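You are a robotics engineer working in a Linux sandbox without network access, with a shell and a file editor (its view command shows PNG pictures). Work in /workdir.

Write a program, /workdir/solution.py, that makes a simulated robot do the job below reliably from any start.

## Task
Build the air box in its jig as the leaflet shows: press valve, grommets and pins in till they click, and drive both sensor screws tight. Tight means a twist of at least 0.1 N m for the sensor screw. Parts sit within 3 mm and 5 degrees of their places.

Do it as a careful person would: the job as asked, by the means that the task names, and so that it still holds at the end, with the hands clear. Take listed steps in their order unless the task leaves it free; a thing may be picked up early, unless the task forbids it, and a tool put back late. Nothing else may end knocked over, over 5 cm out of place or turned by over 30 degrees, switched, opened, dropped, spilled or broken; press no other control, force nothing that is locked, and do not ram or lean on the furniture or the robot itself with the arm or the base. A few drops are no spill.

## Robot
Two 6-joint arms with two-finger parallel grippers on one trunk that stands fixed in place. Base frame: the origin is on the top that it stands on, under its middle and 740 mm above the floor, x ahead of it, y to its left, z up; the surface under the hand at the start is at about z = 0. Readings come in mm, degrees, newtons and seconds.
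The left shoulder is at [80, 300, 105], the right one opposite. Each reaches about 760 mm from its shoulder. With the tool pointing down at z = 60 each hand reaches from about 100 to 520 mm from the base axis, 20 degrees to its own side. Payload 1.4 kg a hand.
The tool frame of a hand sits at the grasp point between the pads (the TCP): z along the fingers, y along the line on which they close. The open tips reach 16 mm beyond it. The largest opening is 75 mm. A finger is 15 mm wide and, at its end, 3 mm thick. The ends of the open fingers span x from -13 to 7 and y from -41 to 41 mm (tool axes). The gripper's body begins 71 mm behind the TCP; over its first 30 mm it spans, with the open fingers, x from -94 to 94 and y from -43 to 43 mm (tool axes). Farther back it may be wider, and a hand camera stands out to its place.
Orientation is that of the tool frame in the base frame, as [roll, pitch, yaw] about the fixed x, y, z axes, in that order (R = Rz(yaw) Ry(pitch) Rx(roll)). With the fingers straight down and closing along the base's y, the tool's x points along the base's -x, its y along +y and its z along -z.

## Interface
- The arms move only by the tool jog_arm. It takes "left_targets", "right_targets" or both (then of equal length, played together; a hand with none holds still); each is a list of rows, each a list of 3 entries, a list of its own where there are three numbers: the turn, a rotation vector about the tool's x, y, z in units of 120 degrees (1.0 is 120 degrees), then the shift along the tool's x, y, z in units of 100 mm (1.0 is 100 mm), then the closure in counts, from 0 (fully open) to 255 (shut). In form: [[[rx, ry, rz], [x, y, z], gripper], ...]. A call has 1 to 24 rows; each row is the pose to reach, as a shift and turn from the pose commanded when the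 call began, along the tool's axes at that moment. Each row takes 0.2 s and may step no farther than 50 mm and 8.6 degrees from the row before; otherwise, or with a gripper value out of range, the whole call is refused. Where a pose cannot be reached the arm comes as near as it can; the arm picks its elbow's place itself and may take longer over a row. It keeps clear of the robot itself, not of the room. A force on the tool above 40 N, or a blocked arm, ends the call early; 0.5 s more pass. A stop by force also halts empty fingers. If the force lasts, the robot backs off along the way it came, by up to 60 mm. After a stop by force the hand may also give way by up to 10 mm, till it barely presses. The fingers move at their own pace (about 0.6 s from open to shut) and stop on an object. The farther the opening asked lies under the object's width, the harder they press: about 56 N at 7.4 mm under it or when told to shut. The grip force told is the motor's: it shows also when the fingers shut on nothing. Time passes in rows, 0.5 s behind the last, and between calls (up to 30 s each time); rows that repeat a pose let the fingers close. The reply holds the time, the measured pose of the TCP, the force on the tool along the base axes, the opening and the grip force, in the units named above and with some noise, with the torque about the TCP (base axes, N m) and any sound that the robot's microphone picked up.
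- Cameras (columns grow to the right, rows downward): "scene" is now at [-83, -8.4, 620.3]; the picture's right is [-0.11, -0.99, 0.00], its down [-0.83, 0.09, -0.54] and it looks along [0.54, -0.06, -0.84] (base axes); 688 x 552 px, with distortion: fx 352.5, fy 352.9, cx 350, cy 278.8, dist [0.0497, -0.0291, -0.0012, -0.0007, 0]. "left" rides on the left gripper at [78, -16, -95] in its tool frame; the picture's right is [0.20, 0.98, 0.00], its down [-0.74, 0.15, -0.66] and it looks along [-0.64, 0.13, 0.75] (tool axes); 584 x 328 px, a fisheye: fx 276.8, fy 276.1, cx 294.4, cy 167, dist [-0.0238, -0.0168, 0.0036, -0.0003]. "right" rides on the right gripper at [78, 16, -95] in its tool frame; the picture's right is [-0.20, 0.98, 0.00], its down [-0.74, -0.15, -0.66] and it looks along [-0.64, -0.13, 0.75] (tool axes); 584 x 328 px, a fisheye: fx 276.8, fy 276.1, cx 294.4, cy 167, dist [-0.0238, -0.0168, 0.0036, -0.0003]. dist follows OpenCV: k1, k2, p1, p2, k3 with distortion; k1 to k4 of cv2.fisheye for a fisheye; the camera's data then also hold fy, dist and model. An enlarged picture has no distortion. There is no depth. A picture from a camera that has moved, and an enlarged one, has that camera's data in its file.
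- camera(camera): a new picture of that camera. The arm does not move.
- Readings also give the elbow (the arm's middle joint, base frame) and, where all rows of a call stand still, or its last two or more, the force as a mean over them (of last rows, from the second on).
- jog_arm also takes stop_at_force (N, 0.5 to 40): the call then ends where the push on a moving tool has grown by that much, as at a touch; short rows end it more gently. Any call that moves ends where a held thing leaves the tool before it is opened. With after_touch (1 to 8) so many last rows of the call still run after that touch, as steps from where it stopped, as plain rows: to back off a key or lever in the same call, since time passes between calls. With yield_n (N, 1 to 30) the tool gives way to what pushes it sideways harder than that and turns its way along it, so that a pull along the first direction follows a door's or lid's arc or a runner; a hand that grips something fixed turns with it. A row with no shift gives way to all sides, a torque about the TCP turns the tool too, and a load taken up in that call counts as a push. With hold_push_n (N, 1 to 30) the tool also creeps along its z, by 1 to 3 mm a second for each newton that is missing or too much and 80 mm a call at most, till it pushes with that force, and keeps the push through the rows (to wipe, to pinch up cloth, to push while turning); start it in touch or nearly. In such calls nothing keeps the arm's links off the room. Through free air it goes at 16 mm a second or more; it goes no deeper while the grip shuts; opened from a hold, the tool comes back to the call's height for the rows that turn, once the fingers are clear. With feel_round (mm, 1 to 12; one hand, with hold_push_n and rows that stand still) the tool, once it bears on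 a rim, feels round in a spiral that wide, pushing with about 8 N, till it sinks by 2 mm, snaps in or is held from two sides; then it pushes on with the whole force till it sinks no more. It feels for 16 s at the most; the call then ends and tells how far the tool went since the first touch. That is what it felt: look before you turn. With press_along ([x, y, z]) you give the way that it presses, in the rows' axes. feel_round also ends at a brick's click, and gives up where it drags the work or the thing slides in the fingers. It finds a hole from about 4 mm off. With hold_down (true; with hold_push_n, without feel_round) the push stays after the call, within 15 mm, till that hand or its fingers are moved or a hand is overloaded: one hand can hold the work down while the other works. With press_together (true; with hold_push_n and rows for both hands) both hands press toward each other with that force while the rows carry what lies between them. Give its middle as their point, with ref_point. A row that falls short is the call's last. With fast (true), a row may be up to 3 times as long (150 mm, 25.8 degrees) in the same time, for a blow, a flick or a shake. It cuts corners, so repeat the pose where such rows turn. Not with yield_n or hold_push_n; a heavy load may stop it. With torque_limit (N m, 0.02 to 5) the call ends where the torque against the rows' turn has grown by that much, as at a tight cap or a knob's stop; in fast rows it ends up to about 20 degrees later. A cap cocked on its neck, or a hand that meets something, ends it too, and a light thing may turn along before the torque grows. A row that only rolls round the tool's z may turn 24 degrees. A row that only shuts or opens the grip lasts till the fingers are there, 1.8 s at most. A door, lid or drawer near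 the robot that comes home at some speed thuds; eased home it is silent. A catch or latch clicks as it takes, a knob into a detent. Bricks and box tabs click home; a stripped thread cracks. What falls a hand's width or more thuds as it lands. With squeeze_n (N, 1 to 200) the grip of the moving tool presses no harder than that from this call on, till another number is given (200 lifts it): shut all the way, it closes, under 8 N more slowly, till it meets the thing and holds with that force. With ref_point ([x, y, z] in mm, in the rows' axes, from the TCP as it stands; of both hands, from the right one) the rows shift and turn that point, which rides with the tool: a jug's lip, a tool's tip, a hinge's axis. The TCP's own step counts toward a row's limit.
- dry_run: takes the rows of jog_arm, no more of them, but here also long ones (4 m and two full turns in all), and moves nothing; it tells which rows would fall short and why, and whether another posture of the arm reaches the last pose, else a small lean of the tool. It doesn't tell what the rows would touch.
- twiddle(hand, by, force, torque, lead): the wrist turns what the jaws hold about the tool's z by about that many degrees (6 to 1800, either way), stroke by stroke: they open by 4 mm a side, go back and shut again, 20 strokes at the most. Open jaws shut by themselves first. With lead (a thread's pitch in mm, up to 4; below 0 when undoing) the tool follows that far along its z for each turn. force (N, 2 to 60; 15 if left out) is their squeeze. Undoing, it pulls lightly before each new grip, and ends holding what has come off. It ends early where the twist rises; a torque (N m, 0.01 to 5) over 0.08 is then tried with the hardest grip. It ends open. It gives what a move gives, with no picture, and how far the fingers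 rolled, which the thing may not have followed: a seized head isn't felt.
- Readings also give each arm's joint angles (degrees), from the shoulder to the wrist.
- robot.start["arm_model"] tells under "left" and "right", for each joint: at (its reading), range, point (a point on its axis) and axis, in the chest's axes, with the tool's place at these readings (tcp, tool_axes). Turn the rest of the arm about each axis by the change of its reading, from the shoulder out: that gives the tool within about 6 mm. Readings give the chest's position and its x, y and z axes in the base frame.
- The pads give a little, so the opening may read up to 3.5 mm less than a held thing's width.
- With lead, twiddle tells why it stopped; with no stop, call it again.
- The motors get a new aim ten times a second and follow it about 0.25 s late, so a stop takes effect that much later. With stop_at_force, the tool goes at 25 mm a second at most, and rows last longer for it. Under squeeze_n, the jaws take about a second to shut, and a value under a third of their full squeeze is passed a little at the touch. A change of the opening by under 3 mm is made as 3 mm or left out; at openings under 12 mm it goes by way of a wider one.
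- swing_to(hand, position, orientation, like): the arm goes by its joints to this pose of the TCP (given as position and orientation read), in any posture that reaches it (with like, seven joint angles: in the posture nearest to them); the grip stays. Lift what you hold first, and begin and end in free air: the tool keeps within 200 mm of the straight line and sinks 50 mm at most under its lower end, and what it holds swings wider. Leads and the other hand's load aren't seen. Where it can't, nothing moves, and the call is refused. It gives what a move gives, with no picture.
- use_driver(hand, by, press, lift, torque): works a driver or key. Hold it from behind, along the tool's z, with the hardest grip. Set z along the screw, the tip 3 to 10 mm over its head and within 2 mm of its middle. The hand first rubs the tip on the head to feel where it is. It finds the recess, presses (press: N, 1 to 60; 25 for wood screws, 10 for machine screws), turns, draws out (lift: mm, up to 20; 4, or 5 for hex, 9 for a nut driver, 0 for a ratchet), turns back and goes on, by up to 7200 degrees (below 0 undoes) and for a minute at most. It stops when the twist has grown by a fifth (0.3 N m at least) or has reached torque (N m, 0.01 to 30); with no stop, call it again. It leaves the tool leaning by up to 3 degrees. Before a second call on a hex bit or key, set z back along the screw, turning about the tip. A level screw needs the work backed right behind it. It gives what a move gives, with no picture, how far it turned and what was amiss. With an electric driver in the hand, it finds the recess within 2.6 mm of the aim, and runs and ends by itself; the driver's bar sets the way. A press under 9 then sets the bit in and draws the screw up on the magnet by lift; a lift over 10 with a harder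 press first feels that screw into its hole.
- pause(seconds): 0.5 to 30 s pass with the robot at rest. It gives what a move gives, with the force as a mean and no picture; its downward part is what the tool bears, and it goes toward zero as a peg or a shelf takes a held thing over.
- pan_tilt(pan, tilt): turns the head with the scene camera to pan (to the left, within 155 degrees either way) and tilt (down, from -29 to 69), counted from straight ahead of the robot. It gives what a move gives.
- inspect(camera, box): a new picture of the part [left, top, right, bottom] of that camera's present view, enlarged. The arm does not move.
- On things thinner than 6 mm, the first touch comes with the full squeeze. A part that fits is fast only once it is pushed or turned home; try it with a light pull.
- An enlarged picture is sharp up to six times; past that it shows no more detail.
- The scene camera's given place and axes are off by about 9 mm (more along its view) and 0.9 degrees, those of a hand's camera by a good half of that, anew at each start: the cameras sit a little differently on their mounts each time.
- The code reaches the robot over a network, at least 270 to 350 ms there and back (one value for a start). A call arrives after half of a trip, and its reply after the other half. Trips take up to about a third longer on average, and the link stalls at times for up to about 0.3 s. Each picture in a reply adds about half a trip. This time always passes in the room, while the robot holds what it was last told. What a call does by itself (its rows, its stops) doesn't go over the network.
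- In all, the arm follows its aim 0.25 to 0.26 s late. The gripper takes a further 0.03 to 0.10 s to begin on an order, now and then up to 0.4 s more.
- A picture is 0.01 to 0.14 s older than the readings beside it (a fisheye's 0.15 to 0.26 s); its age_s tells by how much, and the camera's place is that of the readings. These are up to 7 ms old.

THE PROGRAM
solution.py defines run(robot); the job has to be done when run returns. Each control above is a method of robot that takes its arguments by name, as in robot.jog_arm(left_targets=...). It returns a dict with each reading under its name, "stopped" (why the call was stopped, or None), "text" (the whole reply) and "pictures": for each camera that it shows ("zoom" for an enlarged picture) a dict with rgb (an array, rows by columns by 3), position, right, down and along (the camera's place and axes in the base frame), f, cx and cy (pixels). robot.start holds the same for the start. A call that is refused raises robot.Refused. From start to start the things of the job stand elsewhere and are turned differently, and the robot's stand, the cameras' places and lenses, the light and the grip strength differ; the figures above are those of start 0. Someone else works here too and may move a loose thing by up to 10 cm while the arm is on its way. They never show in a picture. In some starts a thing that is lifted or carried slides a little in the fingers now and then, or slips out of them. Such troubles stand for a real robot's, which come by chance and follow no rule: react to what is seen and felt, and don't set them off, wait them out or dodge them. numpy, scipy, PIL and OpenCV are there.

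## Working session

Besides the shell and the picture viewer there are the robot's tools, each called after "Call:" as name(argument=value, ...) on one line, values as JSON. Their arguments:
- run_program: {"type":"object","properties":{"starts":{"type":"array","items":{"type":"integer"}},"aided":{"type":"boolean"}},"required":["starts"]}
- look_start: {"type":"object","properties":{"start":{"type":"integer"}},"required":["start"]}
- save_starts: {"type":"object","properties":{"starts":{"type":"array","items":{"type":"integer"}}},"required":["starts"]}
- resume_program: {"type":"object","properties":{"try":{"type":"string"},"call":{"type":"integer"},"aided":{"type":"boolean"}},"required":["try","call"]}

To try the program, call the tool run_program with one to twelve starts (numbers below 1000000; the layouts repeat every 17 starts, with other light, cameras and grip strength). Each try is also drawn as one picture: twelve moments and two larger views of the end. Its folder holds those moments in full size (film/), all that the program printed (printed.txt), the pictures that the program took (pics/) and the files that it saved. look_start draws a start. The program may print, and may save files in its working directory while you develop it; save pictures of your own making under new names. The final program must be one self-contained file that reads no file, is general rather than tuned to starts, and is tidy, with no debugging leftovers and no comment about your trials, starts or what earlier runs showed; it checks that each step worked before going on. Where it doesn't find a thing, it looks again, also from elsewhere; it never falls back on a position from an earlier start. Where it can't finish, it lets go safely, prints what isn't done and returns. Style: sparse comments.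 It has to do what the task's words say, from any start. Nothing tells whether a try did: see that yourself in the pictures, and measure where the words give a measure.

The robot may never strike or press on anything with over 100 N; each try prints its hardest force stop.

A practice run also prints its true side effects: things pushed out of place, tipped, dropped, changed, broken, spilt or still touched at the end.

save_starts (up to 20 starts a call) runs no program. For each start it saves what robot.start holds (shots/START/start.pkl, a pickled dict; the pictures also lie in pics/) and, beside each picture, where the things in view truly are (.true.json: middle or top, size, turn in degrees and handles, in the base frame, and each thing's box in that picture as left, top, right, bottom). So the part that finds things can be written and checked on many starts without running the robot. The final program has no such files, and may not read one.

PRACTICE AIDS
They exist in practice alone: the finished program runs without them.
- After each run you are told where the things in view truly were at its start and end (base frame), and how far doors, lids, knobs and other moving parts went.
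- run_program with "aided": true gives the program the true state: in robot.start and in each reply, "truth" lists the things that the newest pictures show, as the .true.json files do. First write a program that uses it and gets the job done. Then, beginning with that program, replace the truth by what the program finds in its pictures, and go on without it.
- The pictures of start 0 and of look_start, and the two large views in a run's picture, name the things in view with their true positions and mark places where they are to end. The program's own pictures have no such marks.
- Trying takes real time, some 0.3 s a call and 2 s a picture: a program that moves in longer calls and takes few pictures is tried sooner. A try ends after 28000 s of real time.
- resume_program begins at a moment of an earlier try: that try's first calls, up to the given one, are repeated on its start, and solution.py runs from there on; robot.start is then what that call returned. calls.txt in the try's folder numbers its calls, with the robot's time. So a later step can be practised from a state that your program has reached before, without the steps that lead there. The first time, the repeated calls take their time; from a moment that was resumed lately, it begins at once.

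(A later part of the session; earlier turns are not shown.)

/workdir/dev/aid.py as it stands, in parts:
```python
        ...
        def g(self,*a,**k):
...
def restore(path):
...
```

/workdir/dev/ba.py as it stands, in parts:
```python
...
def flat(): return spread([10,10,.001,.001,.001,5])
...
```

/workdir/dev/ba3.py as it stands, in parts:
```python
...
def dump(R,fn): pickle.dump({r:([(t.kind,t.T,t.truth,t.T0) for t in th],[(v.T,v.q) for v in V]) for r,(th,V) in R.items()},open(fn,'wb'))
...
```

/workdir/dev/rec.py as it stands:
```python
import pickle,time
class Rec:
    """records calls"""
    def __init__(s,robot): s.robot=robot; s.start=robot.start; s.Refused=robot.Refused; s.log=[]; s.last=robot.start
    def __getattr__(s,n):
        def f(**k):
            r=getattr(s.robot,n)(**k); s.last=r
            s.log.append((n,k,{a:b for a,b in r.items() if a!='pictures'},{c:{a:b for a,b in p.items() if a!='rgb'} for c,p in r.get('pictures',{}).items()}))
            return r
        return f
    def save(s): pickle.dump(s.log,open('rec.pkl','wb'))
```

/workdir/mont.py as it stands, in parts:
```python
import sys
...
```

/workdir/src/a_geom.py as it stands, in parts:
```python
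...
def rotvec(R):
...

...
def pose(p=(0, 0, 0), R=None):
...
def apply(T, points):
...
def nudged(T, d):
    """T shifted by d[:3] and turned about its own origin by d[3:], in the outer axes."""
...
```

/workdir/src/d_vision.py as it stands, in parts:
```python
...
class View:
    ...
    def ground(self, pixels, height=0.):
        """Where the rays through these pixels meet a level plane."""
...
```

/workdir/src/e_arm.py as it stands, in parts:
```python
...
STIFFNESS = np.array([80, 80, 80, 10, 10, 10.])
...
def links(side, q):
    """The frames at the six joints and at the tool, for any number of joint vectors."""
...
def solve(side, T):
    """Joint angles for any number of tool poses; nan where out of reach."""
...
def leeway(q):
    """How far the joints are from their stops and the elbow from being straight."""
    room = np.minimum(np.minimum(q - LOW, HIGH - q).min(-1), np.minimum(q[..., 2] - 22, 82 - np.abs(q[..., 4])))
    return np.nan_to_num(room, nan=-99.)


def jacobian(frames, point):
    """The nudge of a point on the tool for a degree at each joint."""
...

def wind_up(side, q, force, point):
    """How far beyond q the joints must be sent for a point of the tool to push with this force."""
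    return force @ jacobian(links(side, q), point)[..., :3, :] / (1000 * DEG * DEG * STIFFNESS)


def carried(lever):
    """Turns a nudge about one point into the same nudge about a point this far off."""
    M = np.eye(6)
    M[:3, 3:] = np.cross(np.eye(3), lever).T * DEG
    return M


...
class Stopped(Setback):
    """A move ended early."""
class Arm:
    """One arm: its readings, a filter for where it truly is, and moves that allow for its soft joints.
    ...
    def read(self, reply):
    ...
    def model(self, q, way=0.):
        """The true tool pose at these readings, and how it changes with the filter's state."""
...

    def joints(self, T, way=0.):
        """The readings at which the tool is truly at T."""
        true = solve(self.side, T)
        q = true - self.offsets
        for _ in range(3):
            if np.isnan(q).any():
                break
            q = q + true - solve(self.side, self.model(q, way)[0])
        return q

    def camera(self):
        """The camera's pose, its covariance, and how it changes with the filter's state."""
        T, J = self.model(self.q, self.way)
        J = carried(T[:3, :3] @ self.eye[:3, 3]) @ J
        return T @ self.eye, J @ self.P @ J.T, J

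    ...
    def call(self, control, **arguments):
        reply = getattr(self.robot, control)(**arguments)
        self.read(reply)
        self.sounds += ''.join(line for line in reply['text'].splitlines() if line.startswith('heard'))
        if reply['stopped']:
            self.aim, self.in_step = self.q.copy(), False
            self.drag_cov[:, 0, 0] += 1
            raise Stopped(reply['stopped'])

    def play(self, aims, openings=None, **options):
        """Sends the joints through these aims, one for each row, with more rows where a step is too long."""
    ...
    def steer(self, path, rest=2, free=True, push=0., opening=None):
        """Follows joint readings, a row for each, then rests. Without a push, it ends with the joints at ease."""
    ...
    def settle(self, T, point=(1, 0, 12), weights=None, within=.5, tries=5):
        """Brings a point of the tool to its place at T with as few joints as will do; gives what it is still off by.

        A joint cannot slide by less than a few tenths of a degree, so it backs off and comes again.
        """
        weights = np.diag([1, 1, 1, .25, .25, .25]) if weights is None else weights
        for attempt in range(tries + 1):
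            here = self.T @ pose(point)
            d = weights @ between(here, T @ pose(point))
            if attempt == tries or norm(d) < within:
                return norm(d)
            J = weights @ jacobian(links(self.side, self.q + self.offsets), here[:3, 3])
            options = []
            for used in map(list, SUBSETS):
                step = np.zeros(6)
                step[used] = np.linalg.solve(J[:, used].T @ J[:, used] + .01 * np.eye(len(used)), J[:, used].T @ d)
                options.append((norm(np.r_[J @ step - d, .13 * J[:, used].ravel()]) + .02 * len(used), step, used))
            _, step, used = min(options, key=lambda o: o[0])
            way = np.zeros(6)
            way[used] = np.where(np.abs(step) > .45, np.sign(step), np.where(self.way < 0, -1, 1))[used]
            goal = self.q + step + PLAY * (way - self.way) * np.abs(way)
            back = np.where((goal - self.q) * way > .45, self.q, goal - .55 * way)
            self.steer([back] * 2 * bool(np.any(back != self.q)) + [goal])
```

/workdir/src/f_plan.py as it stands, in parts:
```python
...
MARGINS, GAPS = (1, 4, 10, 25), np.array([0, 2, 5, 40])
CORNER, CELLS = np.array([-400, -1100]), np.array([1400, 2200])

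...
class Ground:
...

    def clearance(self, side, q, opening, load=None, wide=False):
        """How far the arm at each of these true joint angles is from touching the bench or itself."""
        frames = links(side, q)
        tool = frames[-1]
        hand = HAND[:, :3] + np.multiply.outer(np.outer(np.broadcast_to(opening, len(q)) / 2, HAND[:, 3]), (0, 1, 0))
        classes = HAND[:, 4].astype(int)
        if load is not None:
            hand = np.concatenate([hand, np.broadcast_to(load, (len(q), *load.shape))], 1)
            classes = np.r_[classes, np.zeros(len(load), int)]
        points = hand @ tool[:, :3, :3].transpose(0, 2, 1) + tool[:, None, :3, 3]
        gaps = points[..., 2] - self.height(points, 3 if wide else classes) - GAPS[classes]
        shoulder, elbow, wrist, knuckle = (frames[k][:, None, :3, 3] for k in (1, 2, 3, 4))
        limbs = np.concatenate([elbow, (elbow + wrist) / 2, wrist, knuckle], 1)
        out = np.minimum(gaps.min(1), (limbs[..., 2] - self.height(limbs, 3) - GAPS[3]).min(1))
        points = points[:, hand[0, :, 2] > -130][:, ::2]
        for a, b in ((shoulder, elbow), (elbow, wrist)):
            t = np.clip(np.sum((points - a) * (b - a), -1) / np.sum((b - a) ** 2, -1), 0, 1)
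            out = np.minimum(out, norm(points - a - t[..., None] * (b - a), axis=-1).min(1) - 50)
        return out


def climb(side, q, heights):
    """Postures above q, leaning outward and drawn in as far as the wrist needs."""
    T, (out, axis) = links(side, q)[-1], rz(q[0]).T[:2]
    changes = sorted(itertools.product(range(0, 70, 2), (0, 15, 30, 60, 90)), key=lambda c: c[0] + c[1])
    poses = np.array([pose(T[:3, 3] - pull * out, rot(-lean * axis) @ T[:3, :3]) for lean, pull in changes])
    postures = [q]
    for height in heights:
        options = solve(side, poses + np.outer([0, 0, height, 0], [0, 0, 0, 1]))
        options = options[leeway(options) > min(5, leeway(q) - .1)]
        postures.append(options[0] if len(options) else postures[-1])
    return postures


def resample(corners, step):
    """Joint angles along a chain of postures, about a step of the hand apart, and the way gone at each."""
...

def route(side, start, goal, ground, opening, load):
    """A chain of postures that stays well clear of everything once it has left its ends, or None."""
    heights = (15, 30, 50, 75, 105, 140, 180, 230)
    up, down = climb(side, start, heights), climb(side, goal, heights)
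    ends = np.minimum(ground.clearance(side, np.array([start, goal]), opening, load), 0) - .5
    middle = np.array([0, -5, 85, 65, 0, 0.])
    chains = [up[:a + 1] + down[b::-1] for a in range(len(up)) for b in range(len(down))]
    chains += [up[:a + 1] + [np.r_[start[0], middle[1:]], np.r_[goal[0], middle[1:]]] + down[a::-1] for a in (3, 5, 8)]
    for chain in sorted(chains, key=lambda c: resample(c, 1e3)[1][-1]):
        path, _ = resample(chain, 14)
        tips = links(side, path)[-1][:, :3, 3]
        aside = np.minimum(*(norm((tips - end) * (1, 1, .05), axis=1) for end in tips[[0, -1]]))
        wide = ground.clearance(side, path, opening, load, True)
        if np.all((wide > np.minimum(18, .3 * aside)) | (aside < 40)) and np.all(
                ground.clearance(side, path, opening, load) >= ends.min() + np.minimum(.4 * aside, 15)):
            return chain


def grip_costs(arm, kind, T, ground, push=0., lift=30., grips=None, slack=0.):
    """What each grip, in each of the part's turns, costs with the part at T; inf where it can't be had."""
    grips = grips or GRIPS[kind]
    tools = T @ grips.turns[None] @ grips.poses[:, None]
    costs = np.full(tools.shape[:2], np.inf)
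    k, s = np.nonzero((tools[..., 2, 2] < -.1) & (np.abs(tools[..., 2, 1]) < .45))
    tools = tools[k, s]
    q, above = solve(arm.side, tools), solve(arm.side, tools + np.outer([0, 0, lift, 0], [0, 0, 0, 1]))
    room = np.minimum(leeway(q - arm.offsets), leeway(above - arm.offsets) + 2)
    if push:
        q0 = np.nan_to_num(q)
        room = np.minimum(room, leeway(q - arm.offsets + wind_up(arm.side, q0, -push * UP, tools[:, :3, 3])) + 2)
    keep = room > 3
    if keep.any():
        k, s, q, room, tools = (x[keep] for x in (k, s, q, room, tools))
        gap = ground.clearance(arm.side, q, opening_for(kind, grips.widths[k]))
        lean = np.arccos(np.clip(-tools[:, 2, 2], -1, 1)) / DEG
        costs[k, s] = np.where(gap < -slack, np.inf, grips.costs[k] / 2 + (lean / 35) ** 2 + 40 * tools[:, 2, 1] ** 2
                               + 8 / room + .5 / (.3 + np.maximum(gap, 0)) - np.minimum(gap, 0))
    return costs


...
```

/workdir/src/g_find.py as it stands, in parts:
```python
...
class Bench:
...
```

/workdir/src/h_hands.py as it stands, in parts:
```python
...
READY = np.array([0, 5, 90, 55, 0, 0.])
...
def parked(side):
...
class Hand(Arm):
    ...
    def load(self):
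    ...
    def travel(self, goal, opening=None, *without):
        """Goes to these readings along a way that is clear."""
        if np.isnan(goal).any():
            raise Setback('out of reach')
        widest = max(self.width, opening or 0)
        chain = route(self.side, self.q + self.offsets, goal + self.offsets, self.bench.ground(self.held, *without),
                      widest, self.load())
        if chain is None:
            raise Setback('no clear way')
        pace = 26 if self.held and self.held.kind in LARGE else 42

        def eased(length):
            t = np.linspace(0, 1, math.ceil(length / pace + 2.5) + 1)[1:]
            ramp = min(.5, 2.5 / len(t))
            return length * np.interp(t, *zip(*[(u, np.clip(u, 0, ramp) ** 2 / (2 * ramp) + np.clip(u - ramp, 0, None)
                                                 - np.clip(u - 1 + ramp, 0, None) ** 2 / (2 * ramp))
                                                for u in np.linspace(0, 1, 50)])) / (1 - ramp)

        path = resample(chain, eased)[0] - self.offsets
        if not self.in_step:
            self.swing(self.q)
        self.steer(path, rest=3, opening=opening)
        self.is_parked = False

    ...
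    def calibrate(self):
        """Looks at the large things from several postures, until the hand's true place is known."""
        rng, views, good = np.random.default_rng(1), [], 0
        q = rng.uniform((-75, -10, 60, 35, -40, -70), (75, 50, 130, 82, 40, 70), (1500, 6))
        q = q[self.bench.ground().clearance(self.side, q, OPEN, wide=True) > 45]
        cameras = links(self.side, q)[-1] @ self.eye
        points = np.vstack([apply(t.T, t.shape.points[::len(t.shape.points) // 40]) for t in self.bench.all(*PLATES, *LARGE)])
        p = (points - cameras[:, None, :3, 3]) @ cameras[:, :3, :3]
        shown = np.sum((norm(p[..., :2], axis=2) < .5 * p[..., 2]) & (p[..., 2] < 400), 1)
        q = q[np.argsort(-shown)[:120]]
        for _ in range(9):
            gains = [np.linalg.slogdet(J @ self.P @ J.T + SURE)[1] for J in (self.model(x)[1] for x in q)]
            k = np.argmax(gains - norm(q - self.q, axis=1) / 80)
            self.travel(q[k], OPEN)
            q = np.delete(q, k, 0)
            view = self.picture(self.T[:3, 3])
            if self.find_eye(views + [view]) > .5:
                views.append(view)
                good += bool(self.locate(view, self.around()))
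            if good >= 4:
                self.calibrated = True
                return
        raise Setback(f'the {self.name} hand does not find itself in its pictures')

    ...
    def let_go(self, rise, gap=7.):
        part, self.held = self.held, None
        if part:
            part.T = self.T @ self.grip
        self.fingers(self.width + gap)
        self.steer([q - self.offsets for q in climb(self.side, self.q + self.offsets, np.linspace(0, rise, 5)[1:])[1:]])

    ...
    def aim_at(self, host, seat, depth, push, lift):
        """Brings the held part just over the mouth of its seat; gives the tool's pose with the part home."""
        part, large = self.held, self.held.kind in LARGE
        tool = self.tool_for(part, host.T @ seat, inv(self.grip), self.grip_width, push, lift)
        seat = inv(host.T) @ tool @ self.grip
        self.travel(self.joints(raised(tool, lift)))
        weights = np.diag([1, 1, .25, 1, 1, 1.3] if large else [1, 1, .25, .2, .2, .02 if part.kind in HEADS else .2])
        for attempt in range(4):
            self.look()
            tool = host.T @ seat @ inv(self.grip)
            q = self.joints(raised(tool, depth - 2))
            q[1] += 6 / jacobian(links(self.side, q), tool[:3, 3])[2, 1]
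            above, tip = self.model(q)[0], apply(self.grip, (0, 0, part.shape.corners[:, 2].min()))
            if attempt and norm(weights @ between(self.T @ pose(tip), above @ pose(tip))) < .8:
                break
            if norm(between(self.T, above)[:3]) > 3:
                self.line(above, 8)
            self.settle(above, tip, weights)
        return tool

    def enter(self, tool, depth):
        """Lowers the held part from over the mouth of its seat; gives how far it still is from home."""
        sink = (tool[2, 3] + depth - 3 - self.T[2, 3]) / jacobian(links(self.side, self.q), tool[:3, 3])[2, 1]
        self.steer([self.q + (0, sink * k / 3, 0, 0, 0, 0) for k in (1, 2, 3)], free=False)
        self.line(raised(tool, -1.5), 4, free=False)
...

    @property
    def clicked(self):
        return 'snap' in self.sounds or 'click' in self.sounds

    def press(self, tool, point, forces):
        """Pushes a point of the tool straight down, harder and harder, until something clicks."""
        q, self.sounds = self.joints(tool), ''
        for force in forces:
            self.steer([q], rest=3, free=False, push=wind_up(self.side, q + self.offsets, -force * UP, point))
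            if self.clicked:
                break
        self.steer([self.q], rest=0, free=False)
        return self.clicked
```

```bash
cd /workdir; python - <<'E'
import pickle,numpy as np
for run,side,rng in (('017_start17','right',list(range(188,200))+[205,210,217,222,224]),('017_start27','right',range(155,159))):
    L=pickle.load(open(f'/workdir/runs/{run}/rec.pkl','rb'))
    for i in rng:
        n,k,r,p=L[i]
        if n=='jog_arm': print(i,len(k.get(side+'_targets',[])),r.get(side+'_position'),r.get(side+'_joint angles'),r.get(side+'_contact_force'),r['time_s'])
E
python mont.py 2 800 $(ls runs/017_start17/film/* | tail -3 | head -2) $(ls runs/017_start27/film/* | tail -3 | head -2); ls runs/017_start17/film
```

```text
188 24 [156.5, -515.7, 125.8] [-62.6, -31.3, 0.0, 131.2, 45.1, 95.0, 0.7] [1.6, -1.6, 2.8] 424.9
189 11 [88.2, -522.7, 45.5] [-79.5, -35.4, 0.0, 152.5, 25.4, 97.0, 9.9] [1.0, -0.6, -0.8] 428.0
191 5 [92.7, -521.3, 32.6] [-78.3, -34.7, 0.0, 155.2, 21.9, 97.4, 11.2] [0.7, 0.1, -0.6] 430.9
192 4 [93.0, -522.6, 31.0] [-78.3, -33.8, 0.0, 155.2, 21.3, 97.4, 11.2] [0.3, -1.9, -2.4] 432.6
193 5 [94.3, -523.9, 26.2] [-78.5, -33.5, 0.0, 156.6, 18.8, 96.9, 11.6] [3.0, -0.4, 3.6] 433.8
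194 4 [94.5, -521.9, 17.1] [-78.5, -30.6, 0.0, 156.5, 18.5, 96.7, 12.1] [0.4, 3.3, 1.7] 435.5
195 6 [93.5, -522.1, 17.2] [-78.6, -30.6, 0.0, 156.5, 18.5, 97.0, 12.2] [1.0, 1.4, 0.2] 437.5
196 1 [93.5, -522.1, 17.3] [-78.6, -30.6, 0.0, 156.4, 18.5, 97.0, 12.2] [3.2, 2.3, 0.5] 438.8
197 6 [94.6, -523.7, 47.4] [-78.4, -33.2, 0.0, 150.4, 27.2, 97.0, 12.4] [1.6, 0.6, 0.0] 440.8
199 24 [319.5, -337.1, 194.5] [17.0, -10.4, 0.0, 106.7, 70.1, 121.5, -40.9] [-4.4, -1.8, -3.5] 447.6
205 6 [254.9, -45.5, 120.9] [81.7, 13.6, 0.0, 113.2, 62.3, 141.0, -75.2] [1.4, -2.4, -2.6] 461.3
210 6 [254.6, -47.1, 120.9] [81.5, 13.2, 0.0, 113.1, 63.0, 140.0, -76.2] [-0.9, -2.5, -1.3] 469.2
217 9 [258.9, -43.6, 118.7] [81.7, 14.5, 0.0, 114.6, 60.0, 143.9, -76.7] [-1.3, -0.1, 4.1] 482.8
222 4 [257.9, -44.0, 114.8] [81.8, 15.0, 0.0, 114.8, 60.1, 143.6, -77.0] [-3.3, -5.7, 23.9] 491.0
224 4 [259.4, -43.5, 119.3] [81.4, 13.5, 0.0, 115.0, 59.0, 143.1, -77.8] [0.8, -3.4, 2.0] 494.1
155 0 [-133.6, -580.9, 104.8] [-124.6, 20.0, 0.0, 84.9, 69.7, 90.1, 0.3] [-0.5, 1.2, 0.7] 348.3
156 0 [-133.6, -581.1, 104.9] [-124.6, 20.0, 0.0, 84.9, 69.7, 90.1, 0.3] [-0.6, 0.9, -0.1] 349.9
157 0 [-133.5, -581.1, 104.9] [-124.6, 20.0, 0.0, 84.9, 69.7, 90.1, 0.3] [0.7, 1.7, 0.3] 355.6
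158 24 [537.0, -427.8, 77.0] [-14.2, 63.0, 0.0, 18.4, 87.4, 96.8, 17.4] [4.6, -0.2, -0.6] 362.0
00_0s.png
01_27s.png
02_56s.png
03_78s.png
04_105s.png
05_138s.png
06_176s.png
07_220s.png
08_275s.png
09_327s.png
10_407s.png
11_494s.png
```

View /workdir/pics/m.png

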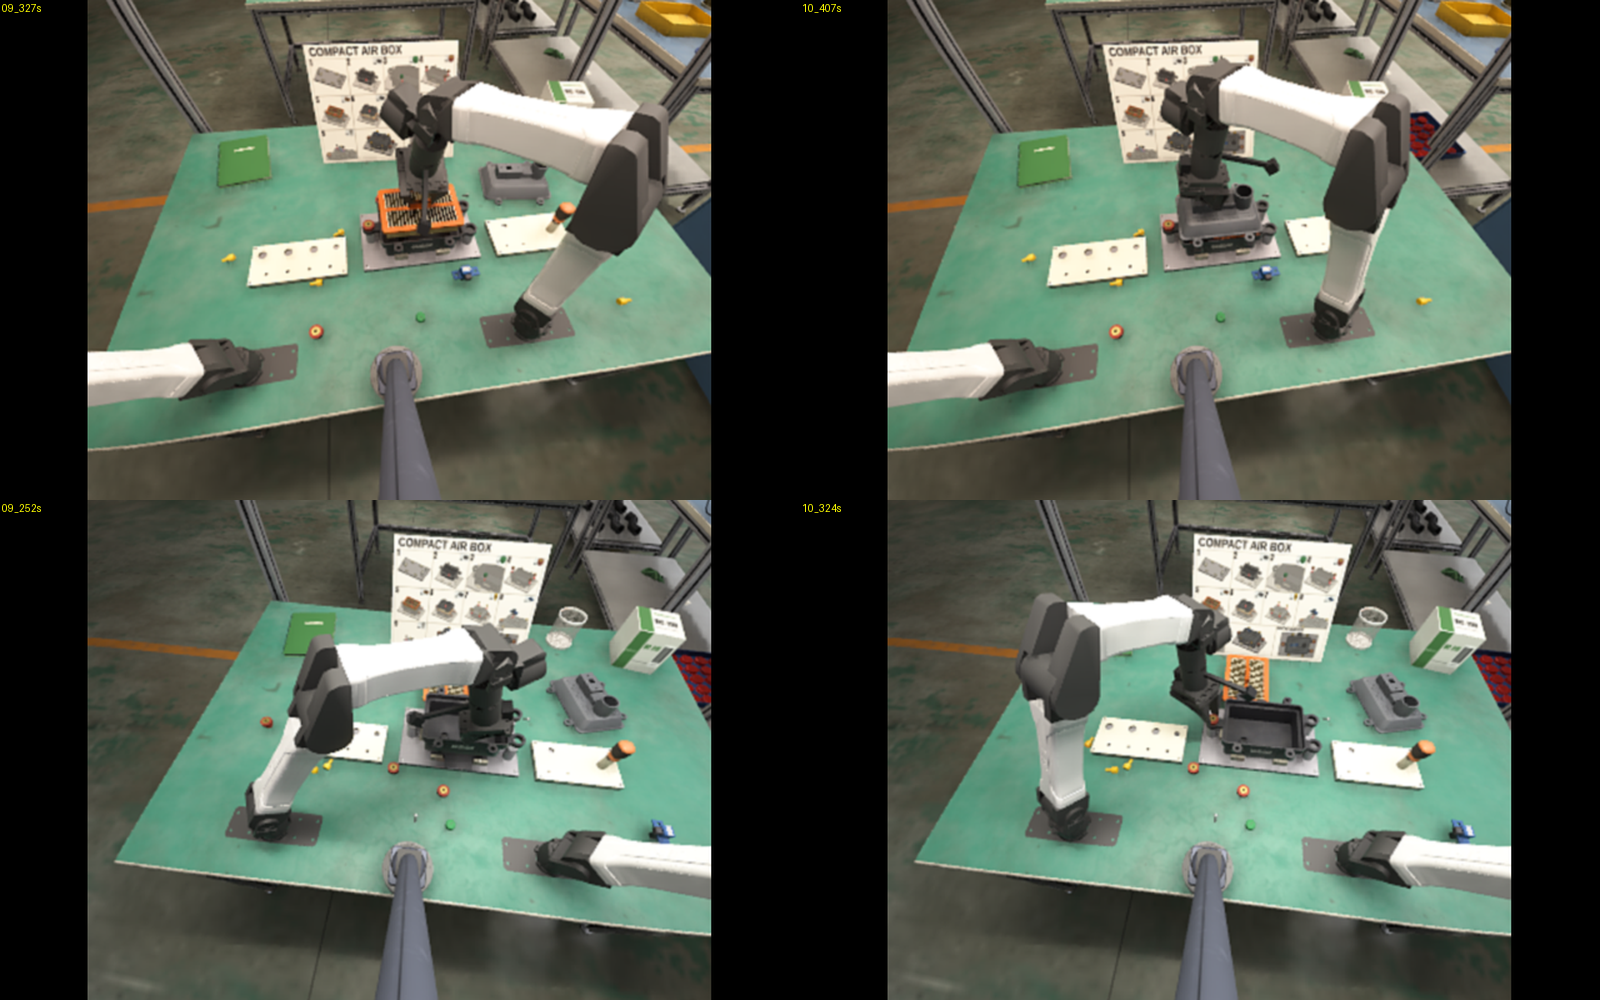

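```bash
cd /workdir; python - <<'E'
import sys; sys.path.insert(0,'dev')
from aid import *
L=pickle.load(open('/workdir/runs/017_start27/rec.pkl','rb'))
n,k,r,p=L[158]
T0=links(-1,parked(-1))[-1]
for row in k['right_targets'][::2]+k['right_targets'][-1:]:
    T=T0@pose(np.array(row[1])*100,rot(np.array(row[0])*120)); print(T[:3,3].round(0),solve(-1,T).round(0))
for i,(n,k,r,p) in enumerate(L):
    if 'reach' in r['text']: print(i,[l for l in r['text'].splitlines() if 'reach' in l])
h,v=restore('runs/017_start27/st/'+sorted(os.listdir('runs/017_start27/st'))[-1]); print([(t.kind,t.T[:3,3].round()) for t in h.bench.things if t.kind in LARGE])
E
```

```text
[-127. -589.  104.] [-123.   20.   84.   70.   -1.    1.]
[ -95. -623.  108.] [-115.   23.   80.   71.   -1.    2.]
[ -45. -661.  112.] [-106.   27.   73.   73.   -2.    3.]
[  15. -690.  115.] [-96.  31.  67.  75.  -3.   5.]
[  81. -708.  117.] [-86.  35.  60.  77.  -3.   6.]
[ 152. -713.  118.] [-77.  38.  54.  79.  -4.   8.]
[ 225. -705.  118.] [-67.  42.  48.  81.  -4.   9.]
[ 296. -682.  117.] [-58.  46.  41.  83.  -5.  11.]
[ 363. -646.  115.] [-48.  50.  35.  85.  -6.  13.]
[ 424. -597.  112.] [-38.  53.  29.  87.  -6.  14.]
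[ 481. -539.  109.] [-29.  57.  22.  88.  -7.  16.]
[ 529. -471.  105.] [-19.  61.  16.  88.  -7.  17.]
[ 549. -433.  103.] [-14.  62.  15.  87.  -8.  18.]
[('housing', array([336., -99.,  11.])), ('filter', array([527., -57.,   0.])), ('cover', array([ 507., -458.,   -1.]))]
```

```bash
cd /workdir; python - <<'E'
p='/workdir/src/e_arm.py'; s=open(p).read()
s=s.replace("q[..., 2] - 22,","q[..., 2] - 26,")
old=s[s.index("    def joints(self"):s.index("    def camera(self")]
s=s.replace(old,'''    @property
    def ends(self):
        """What must go before and after a pose of the nominal arm to give the true one."""
        foot = pose((60, 300 * self.side, 105))
        return nudged(foot, self.x[self.BASE]) @ inv(foot), nudged(np.eye(4), self.x[self.MOUNT])

    def frames(self, q):
        """Nearly the true frames of the joints and the tool, for any number of readings."""
        base, mount = self.ends
        *frames, tool = links(self.side, q + self.offsets)
        return [base @ frame for frame in frames] + [base @ tool @ mount]

    def reach(self, T):
        """Nearly the readings for any number of true tool poses."""
        base, mount = self.ends
        return solve(self.side, inv(base) @ T @ inv(mount)) - self.offsets

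    def joints(self, T, way=0.):
        """The readings at which the tool is truly at T."""
        q = rough = self.reach(T)
        for _ in range(3):
            if not np.isnan(q).any():
                q = q + rough - self.reach(self.model(q, way)[0])
        return q

''')
s=s.replace("        if reply['stopped']:\n","        if reply['stopped'] or 'out of reach' in reply['text']:\n").replace("raise Stopped(reply['stopped'])","raise Stopped(reply['stopped'] or 'out of reach')")
s=s.replace("J = weights @ jacobian(links(self.side, self.q + self.offsets), here[:3, 3])","J = weights @ jacobian(self.frames(self.q), here[:3, 3])")
old=s[s.index("def wind_up"):s.index("def carried")]
s=s.replace(old,'''def wind_up(frames, force, point):
    """How much farther the joints must be sent for a point of the tool to push with this force."""
    return force @ jacobian(frames, point)[..., :3, :] / (1000 * DEG * DEG * STIFFNESS)


''')
open(p,'w').write(s)

p='/workdir/src/f_plan.py'; s=open(p).read()
s=s.replace('''    def clearance(self, side, q, opening, load=None, wide=False):
        """How far the arm at each of these true joint angles is from touching the bench or itself."""
        frames = links(side, q)
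''','''    def clearance(self, arm, q, opening, load=None, wide=False):
        """How far the arm at each of these readings is from touching the bench or itself."""
        frames = arm.frames(q)
''')
s=s.replace("def climb(side, q, heights):","def climb(arm, q, heights):").replace("T, (out, axis) = links(side, q)[-1], rz(q[0]).T[:2]","T, (out, axis) = arm.frames(q)[-1], rz(q[0]).T[:2]")
s=s.replace("options = solve(side, poses + np.outer([0, 0, height, 0], [0, 0, 0, 1]))","options = arm.reach(poses + height * RISE)")
s=s.replace("def route(side,","def route(arm,").replace("climb(side, start, heights), climb(side, goal, heights)","climb(arm, start, heights), climb(arm, goal, heights)")
s=s.replace("ground.clearance(side,","ground.clearance(arm,").replace("tips = links(side, path)[-1]","tips = arm.frames(path)[-1]").replace("np.minimum(18, .3 * aside)","np.minimum(30, .3 * aside)")
old=s[s.index("    q, above = solve"):s.index("    keep = room > 3")]
s=s.replace(old,'''    q = arm.reach(tools)
    room = np.minimum(leeway(q), leeway(arm.reach(tools + lift * RISE)) + 2)
    if push:
        room = np.minimum(room, leeway(q + wind_up(arm.frames(q), -push * UP, tools[:, :3, 3])) + 2)
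''')
s=s.replace("ground.clearance(arm.side, q,","ground.clearance(arm, q,")
s=s.replace("CORNER, CELLS =","RISE = pose(UP) - pose()\nCORNER, CELLS =")
open(p,'w').write(s)

p='/workdir/src/h_hands.py'; s=open(p).read()
s=s.replace("""route(self.side, self.q + self.offsets, goal + self.offsets, self.bench.ground(self.held, *without),
                      widest, self.load())""","route(self, self.q, goal, self.bench.ground(self.held, *without), widest, self.load())")
s=s.replace("resample(chain, eased)[0] - self.offsets","resample(chain, eased)[0]").replace("else 42","else 38")
s=s.replace("clearance(self.side, q,","clearance(self, q,").replace("cameras = links(self.side, q)[-1] @ self.eye","cameras = self.frames(q)[-1] @ self.eye")
s=s.replace("self.steer([q - self.offsets for q in climb(self.side, self.q + self.offsets, np.linspace(0, rise, 5)[1:])[1:]])","self.steer(climb(self, self.q, np.linspace(0, rise, 5)[1:])[1:])")
s=s.replace("jacobian(links(self.side, q), tool[:3, 3])","jacobian(self.frames(q), tool[:3, 3])").replace("jacobian(links(self.side, self.q), tool[:3, 3])","jacobian(self.frames(self.q), tool[:3, 3])")
s=s.replace("wind_up(self.side, q + self.offsets, -force * UP, point)","wind_up(self.frames(q), -force * UP, point)")
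open(p,'w').write(s)
E
cp solution.py dev/sol_seq.py; sed -i 's/wind_up(hand.side,q+hand.offsets,/wind_up(hand.frames(q),/' dev/sol_seq.py
cat > solution.py <<'E'
import sys; sys.path.insert(0,'/workdir/dev')
from aid import *
def run(robot):
    a=Arm(robot,'right'); l=Arm(robot,'left'); l.play([READY,parked(1)]); a.play([READY]); rng=np.random.default_rng(0); out=[]
    Q=rng.uniform((-40,-60,95,-20,-70,-110),(110,50,172,86,70,110),(200000,6))
    T=links(-1,Q)[-1]; r=norm(T[:,:2,3]-(60,-300),axis=1)
    ok=(T[:,2,3]>12)&(T[:,2,3]<70)&(T[:,2,2]<-.62)&(((r<260)&(r>90))|(norm(T[:,:2,3],axis=1)<150))
    Q=Q[ok]; print(len(Q))
    bench=Bench(robot); g=bench.ground(); bench.things=[]; flat=bench.ground()
    Q=Q[:6000]; gap=g.clearance(a,Q,30); Q=Q[(flat.clearance(a,Q,30)>-15)&(gap>-1e9)]
    Q=Q[g.clearance(a,Q,30)>0][:260]
    back=inv(links(-1,a.aim)[-1])
    for q in Q:
        rows=[]
        for x in np.linspace(a.aim,q,7)[1:]:
            D=back@links(-1,x)[-1]; rows.append([(rotvec(D)/120).tolist(),(D[:3,3]/100).tolist(),153])
        try: t=robot.dry_run(right_targets=rows)['text']
        except robot.Refused as e: t='REF '+str(e)
        out.append((q,t))
    pickle.dump(out,open('dry.pkl','wb'))
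E
```

```text
(no output)
```

Call:
run_program(starts=[17], aided=true)

```text
start 17: the program ran to its end; ended at 101 s after 262 calls; force stops 0; side effects: none; picture: runs/018_start17/film.png
truly, at the start (base frame, mm): compact housing middle [482.0, 195.0, 35.0], turned -90.0 degrees; panel filter middle [528.0, -109.0, 29.0], turned -89.0 degrees; compact cover middle [487.0, -422.0, 39.0], turned -98.0 degrees; plug-in sensor middle [190.0, -193.0, 24.0], turned -86.0 degrees; drain valve middle [319.0, -26.0, 21.0], turned -154.0 degrees; mount grommet middle [475.0, -13.0, 11.0], turned 75.0 degrees; mount grommet middle [89.0, 7.0, 11.0], turned -38.0 degrees; mount grommet middle [109.0, 159.0, 11.0], turned 82.0 degrees; locking pin middle [279.0, 29.0, 20.0], turned 41.0 degrees; locking pin middle [230.0, 165.0, 8.0], turned 93.0 degrees; locking pin middle [329.0, 382.0, 8.0], turned 110.0 degrees; locking pin middle [370.0, 110.0, 8.0], turned 27.0 degrees; sensor screw middle [460.0, -265.0, 4.0], turned 12.0 degrees; stubby screwdriver middle [296.0, -455.0, 66.0], turned -87.0 degrees; notebook middle [700.0, 400.0, 7.0], turned -81.0 degrees; leaflet middle [742.0, -65.0, 133.0], turned -93.0 degrees
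truly, at the end (base frame, mm): compact housing middle [482.0, 195.0, 35.0], turned -90.0 degrees; panel filter middle [528.0, -109.0, 29.0], turned -89.0 degrees; compact cover middle [487.0, -422.0, 39.0], turned -98.0 degrees; plug-in sensor middle [190.0, -193.0, 24.0], turned -86.0 degrees; drain valve middle [319.0, -26.0, 21.0], turned -154.0 degrees; mount grommet middle [475.0, -13.0, 11.0], turned 75.0 degrees; mount grommet middle [89.0, 7.0, 11.0], turned -38.0 degrees; mount grommet middle [109.0, 159.0, 11.0], turned 82.0 degrees; locking pin middle [279.0, 29.0, 20.0], turned 41.0 degrees; locking pin middle [230.0, 165.0, 8.0], turned 93.0 degrees; locking pin middle [329.0, 382.0, 8.0], turned 110.0 degrees; locking pin middle [370.0, 110.0, 8.0], turned 27.0 degrees; sensor screw middle [460.0, -265.0, 4.0], turned 12.0 degrees; stubby screwdriver middle [296.0, -455.0, 66.0], turned -87.0 degrees; leaflet middle [742.0, -65.0, 133.0], turned -93.0 degrees; pen pot middle [780.0, -430.0, 49.0], turned -90.0 degrees
9999
```

```bash
cd /workdir; python - <<'E'
import sys; sys.path.insert(0,'dev')
from aid import *
import collections,re
out=pickle.load(open('runs/018_start17/dry.pkl','rb'))
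print(collections.Counter(re.sub(r'[\d.]+','N',t)[:150] for q,t in out).most_common(8))
def seg(p,a,b):
    t=np.clip((p-a)@(b-a)/((b-a)@(b-a)),0,1); return norm(p-a-t[:,None]*(b-a),axis=1)
rows=[]
for q,t in out:
    F=links(-1,q); P=apply(F[-1],HAND[:,:3]+np.outer(HAND[:,3]*15,(0,1,0)))
    base=seg(P,np.array([60,-300,0.]),np.array([60,-300,110.])); pole=norm(P[:,:2],axis=1)
    ua=seg(P,F[1][:3,3],F[2][:3,3]); fa=seg(P[HAND[:,2]>-130],F[2][:3,3],F[3][:3,3])
    rows.append(('row 6' in t,base.min(),pole.min(),ua.min(),fa.min(),q[2],*HAND[base.argmin(),:3]))
R=np.array(rows,float)
print(R[:,0].sum(),len(R))
for r in R[R[:,0]>0][np.argsort(-np.minimum(R[R[:,0]>0][:,1],R[R[:,0]>0][:,2]))][:25]: print('bad',r[1:].round())
G=R[R[:,0]==0]; print('good min',G[:,1:5].min(0),G[:,5].max(), np.sort(G[:,1])[:25].round(), np.sort(G[:,2])[:10].round())
E
```

```text
[('every row is in reach', 214), ("right hand would fall short: row N (row N: the arm would meet the robot's body; short by N mm and N degrees; no clear posture reaches the last pose fr", 36), ("right hand would fall short: row N (row N: the arm would meet the robot's body; short by N mm and N degrees; another posture of the arm reaches the la", 4), ("right hand would fall short: row N, N (row N: the arm would meet the robot's body; short by N mm and N degrees; no clear posture reaches the last pose", 3), ('right hand would fall short: row N (row N: joint N at its end (N is at the shoulder); short by N mm and N degrees; another posture of the arm reaches ', 1), ('right hand would fall short: row N (row N: joint N at its end (N is at the shoulder); short by N mm and N degrees; no clear posture reaches the last p', 1), ("right hand would fall short: row N, N (row N: the arm would meet the robot's body; short by N mm and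 N degrees; another posture of the arm reaches the", 1)]
42.0 260
bad [120. 150. 112. 103. 149. -94.  43. -95.]
bad [104. 404.  88. 109. 151.  12.  43. -95.]
bad [102. 114.  88. 110. 149. -94. -43. -66.]
bad [102. 114.  66. 120. 134.  95. -34. -88.]
bad [122. 101. 102. 125. 131. -79.  22. -52.]
bad [ 100.  109.   82.  114.  163.  -44.  -30. -165.]
bad [110. 100.  91. 127. 136. -52.  43. -66.]
bad [100. 114.  81. 127. 151. -52.  43. -95.]
bad [  98.   99.   79.  120.  159.  -44.  -30. -140.]
bad [116.  98.  96. 121. 155. -52.  43. -95.]
bad [ 96.  99.  79. 124. 138. -64.  18. -44.]
bad [ 94. 104.  92. 125. 133.  -4.   3.  16.]
bad [ 99.  93.  80. 113. 158. -52. -43. -95.]
bad [ 92. 111.  87. 125. 135.  -4.  -3.  16.]
bad [ 88. 154.  77. 113. 146. -52.  43. -66.]
bad [ 84. 122.  65. 114. 145.  12.  43. -66.]
bad [  83.  353.   68.  124.  162.  -44.   30. -165.]
bad [ 82. 203.  65. 127. 150. -94.  43. -95.]
bad [ 81. 138.  64. 125. 150.  -9. -43. -95.]
bad [ 79. 216.  66. 116. 147. -52.  43. -66.]
bad [137.  79. 117. 122. 146.  -9.  43. -95.]
bad [ 78. 149.  64. 113. 151.  12.  43. -95.]
bad [ 111.   77.   97.  128.  159.  -44.   30. -165.]
bad [ 77. 225.  65. 122. 136.  -8.   3.  12.]
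bad [ 81.  77.  76. 124. 129.   6.  -3.  16.]
good min [64.74 42.7  47.97 93.14] 171.20761883251544 [65. 66. 66. 67. 68. 68. 72. 72. 72. 72. 73. 73. 75. 75. 75. 75. 75. 76. 77. 77. 78. 79. 80. 80. 80.] [43. 45. 49. 49. 51. 51. 54. 56. 59. 59.]
```

```bash
cd /workdir; ls; wc -l src/*.py dev/*.py
```

```text
dev
lg.sh
mont.py
mos
pics
runs
shots
solution.py
src
start0
tr.py
    99 src/a_geom.py
   141 src/b_shape.py
   152 src/c_models.py
   198 src/d_vision.py
   316 src/e_arm.py
   279 src/f_plan.py
    27 src/g_find.py
   308 src/h_hands.py
    47 src/i_job.py
    95 dev/aid.py
    43 dev/ba.py
    25 dev/ba2.py
    70 dev/ba3.py
    92 dev/base.py
    10 dev/data.py
    13 dev/eng.py
    26 dev/fing.py
    16 dev/fing2.py
    20 dev/kin0.py
    12 dev/kin1.py
    31 dev/kin2.py
    23 dev/lay.py
     8 dev/mm.py
    44 dev/p1.py
    15 dev/pl.py
    75 dev/pm.py
    11 dev/rec.py
    22 dev/rect.py
    16 dev/reinit.py
     7 dev/show.py
     9 dev/show2.py
    30 dev/sol_seq.py
    16 dev/t1.py
     3 dev/t2.py
    15 dev/t3.py
    17 dev/t4.py
    13 dev/t5.py
  2344 total
```

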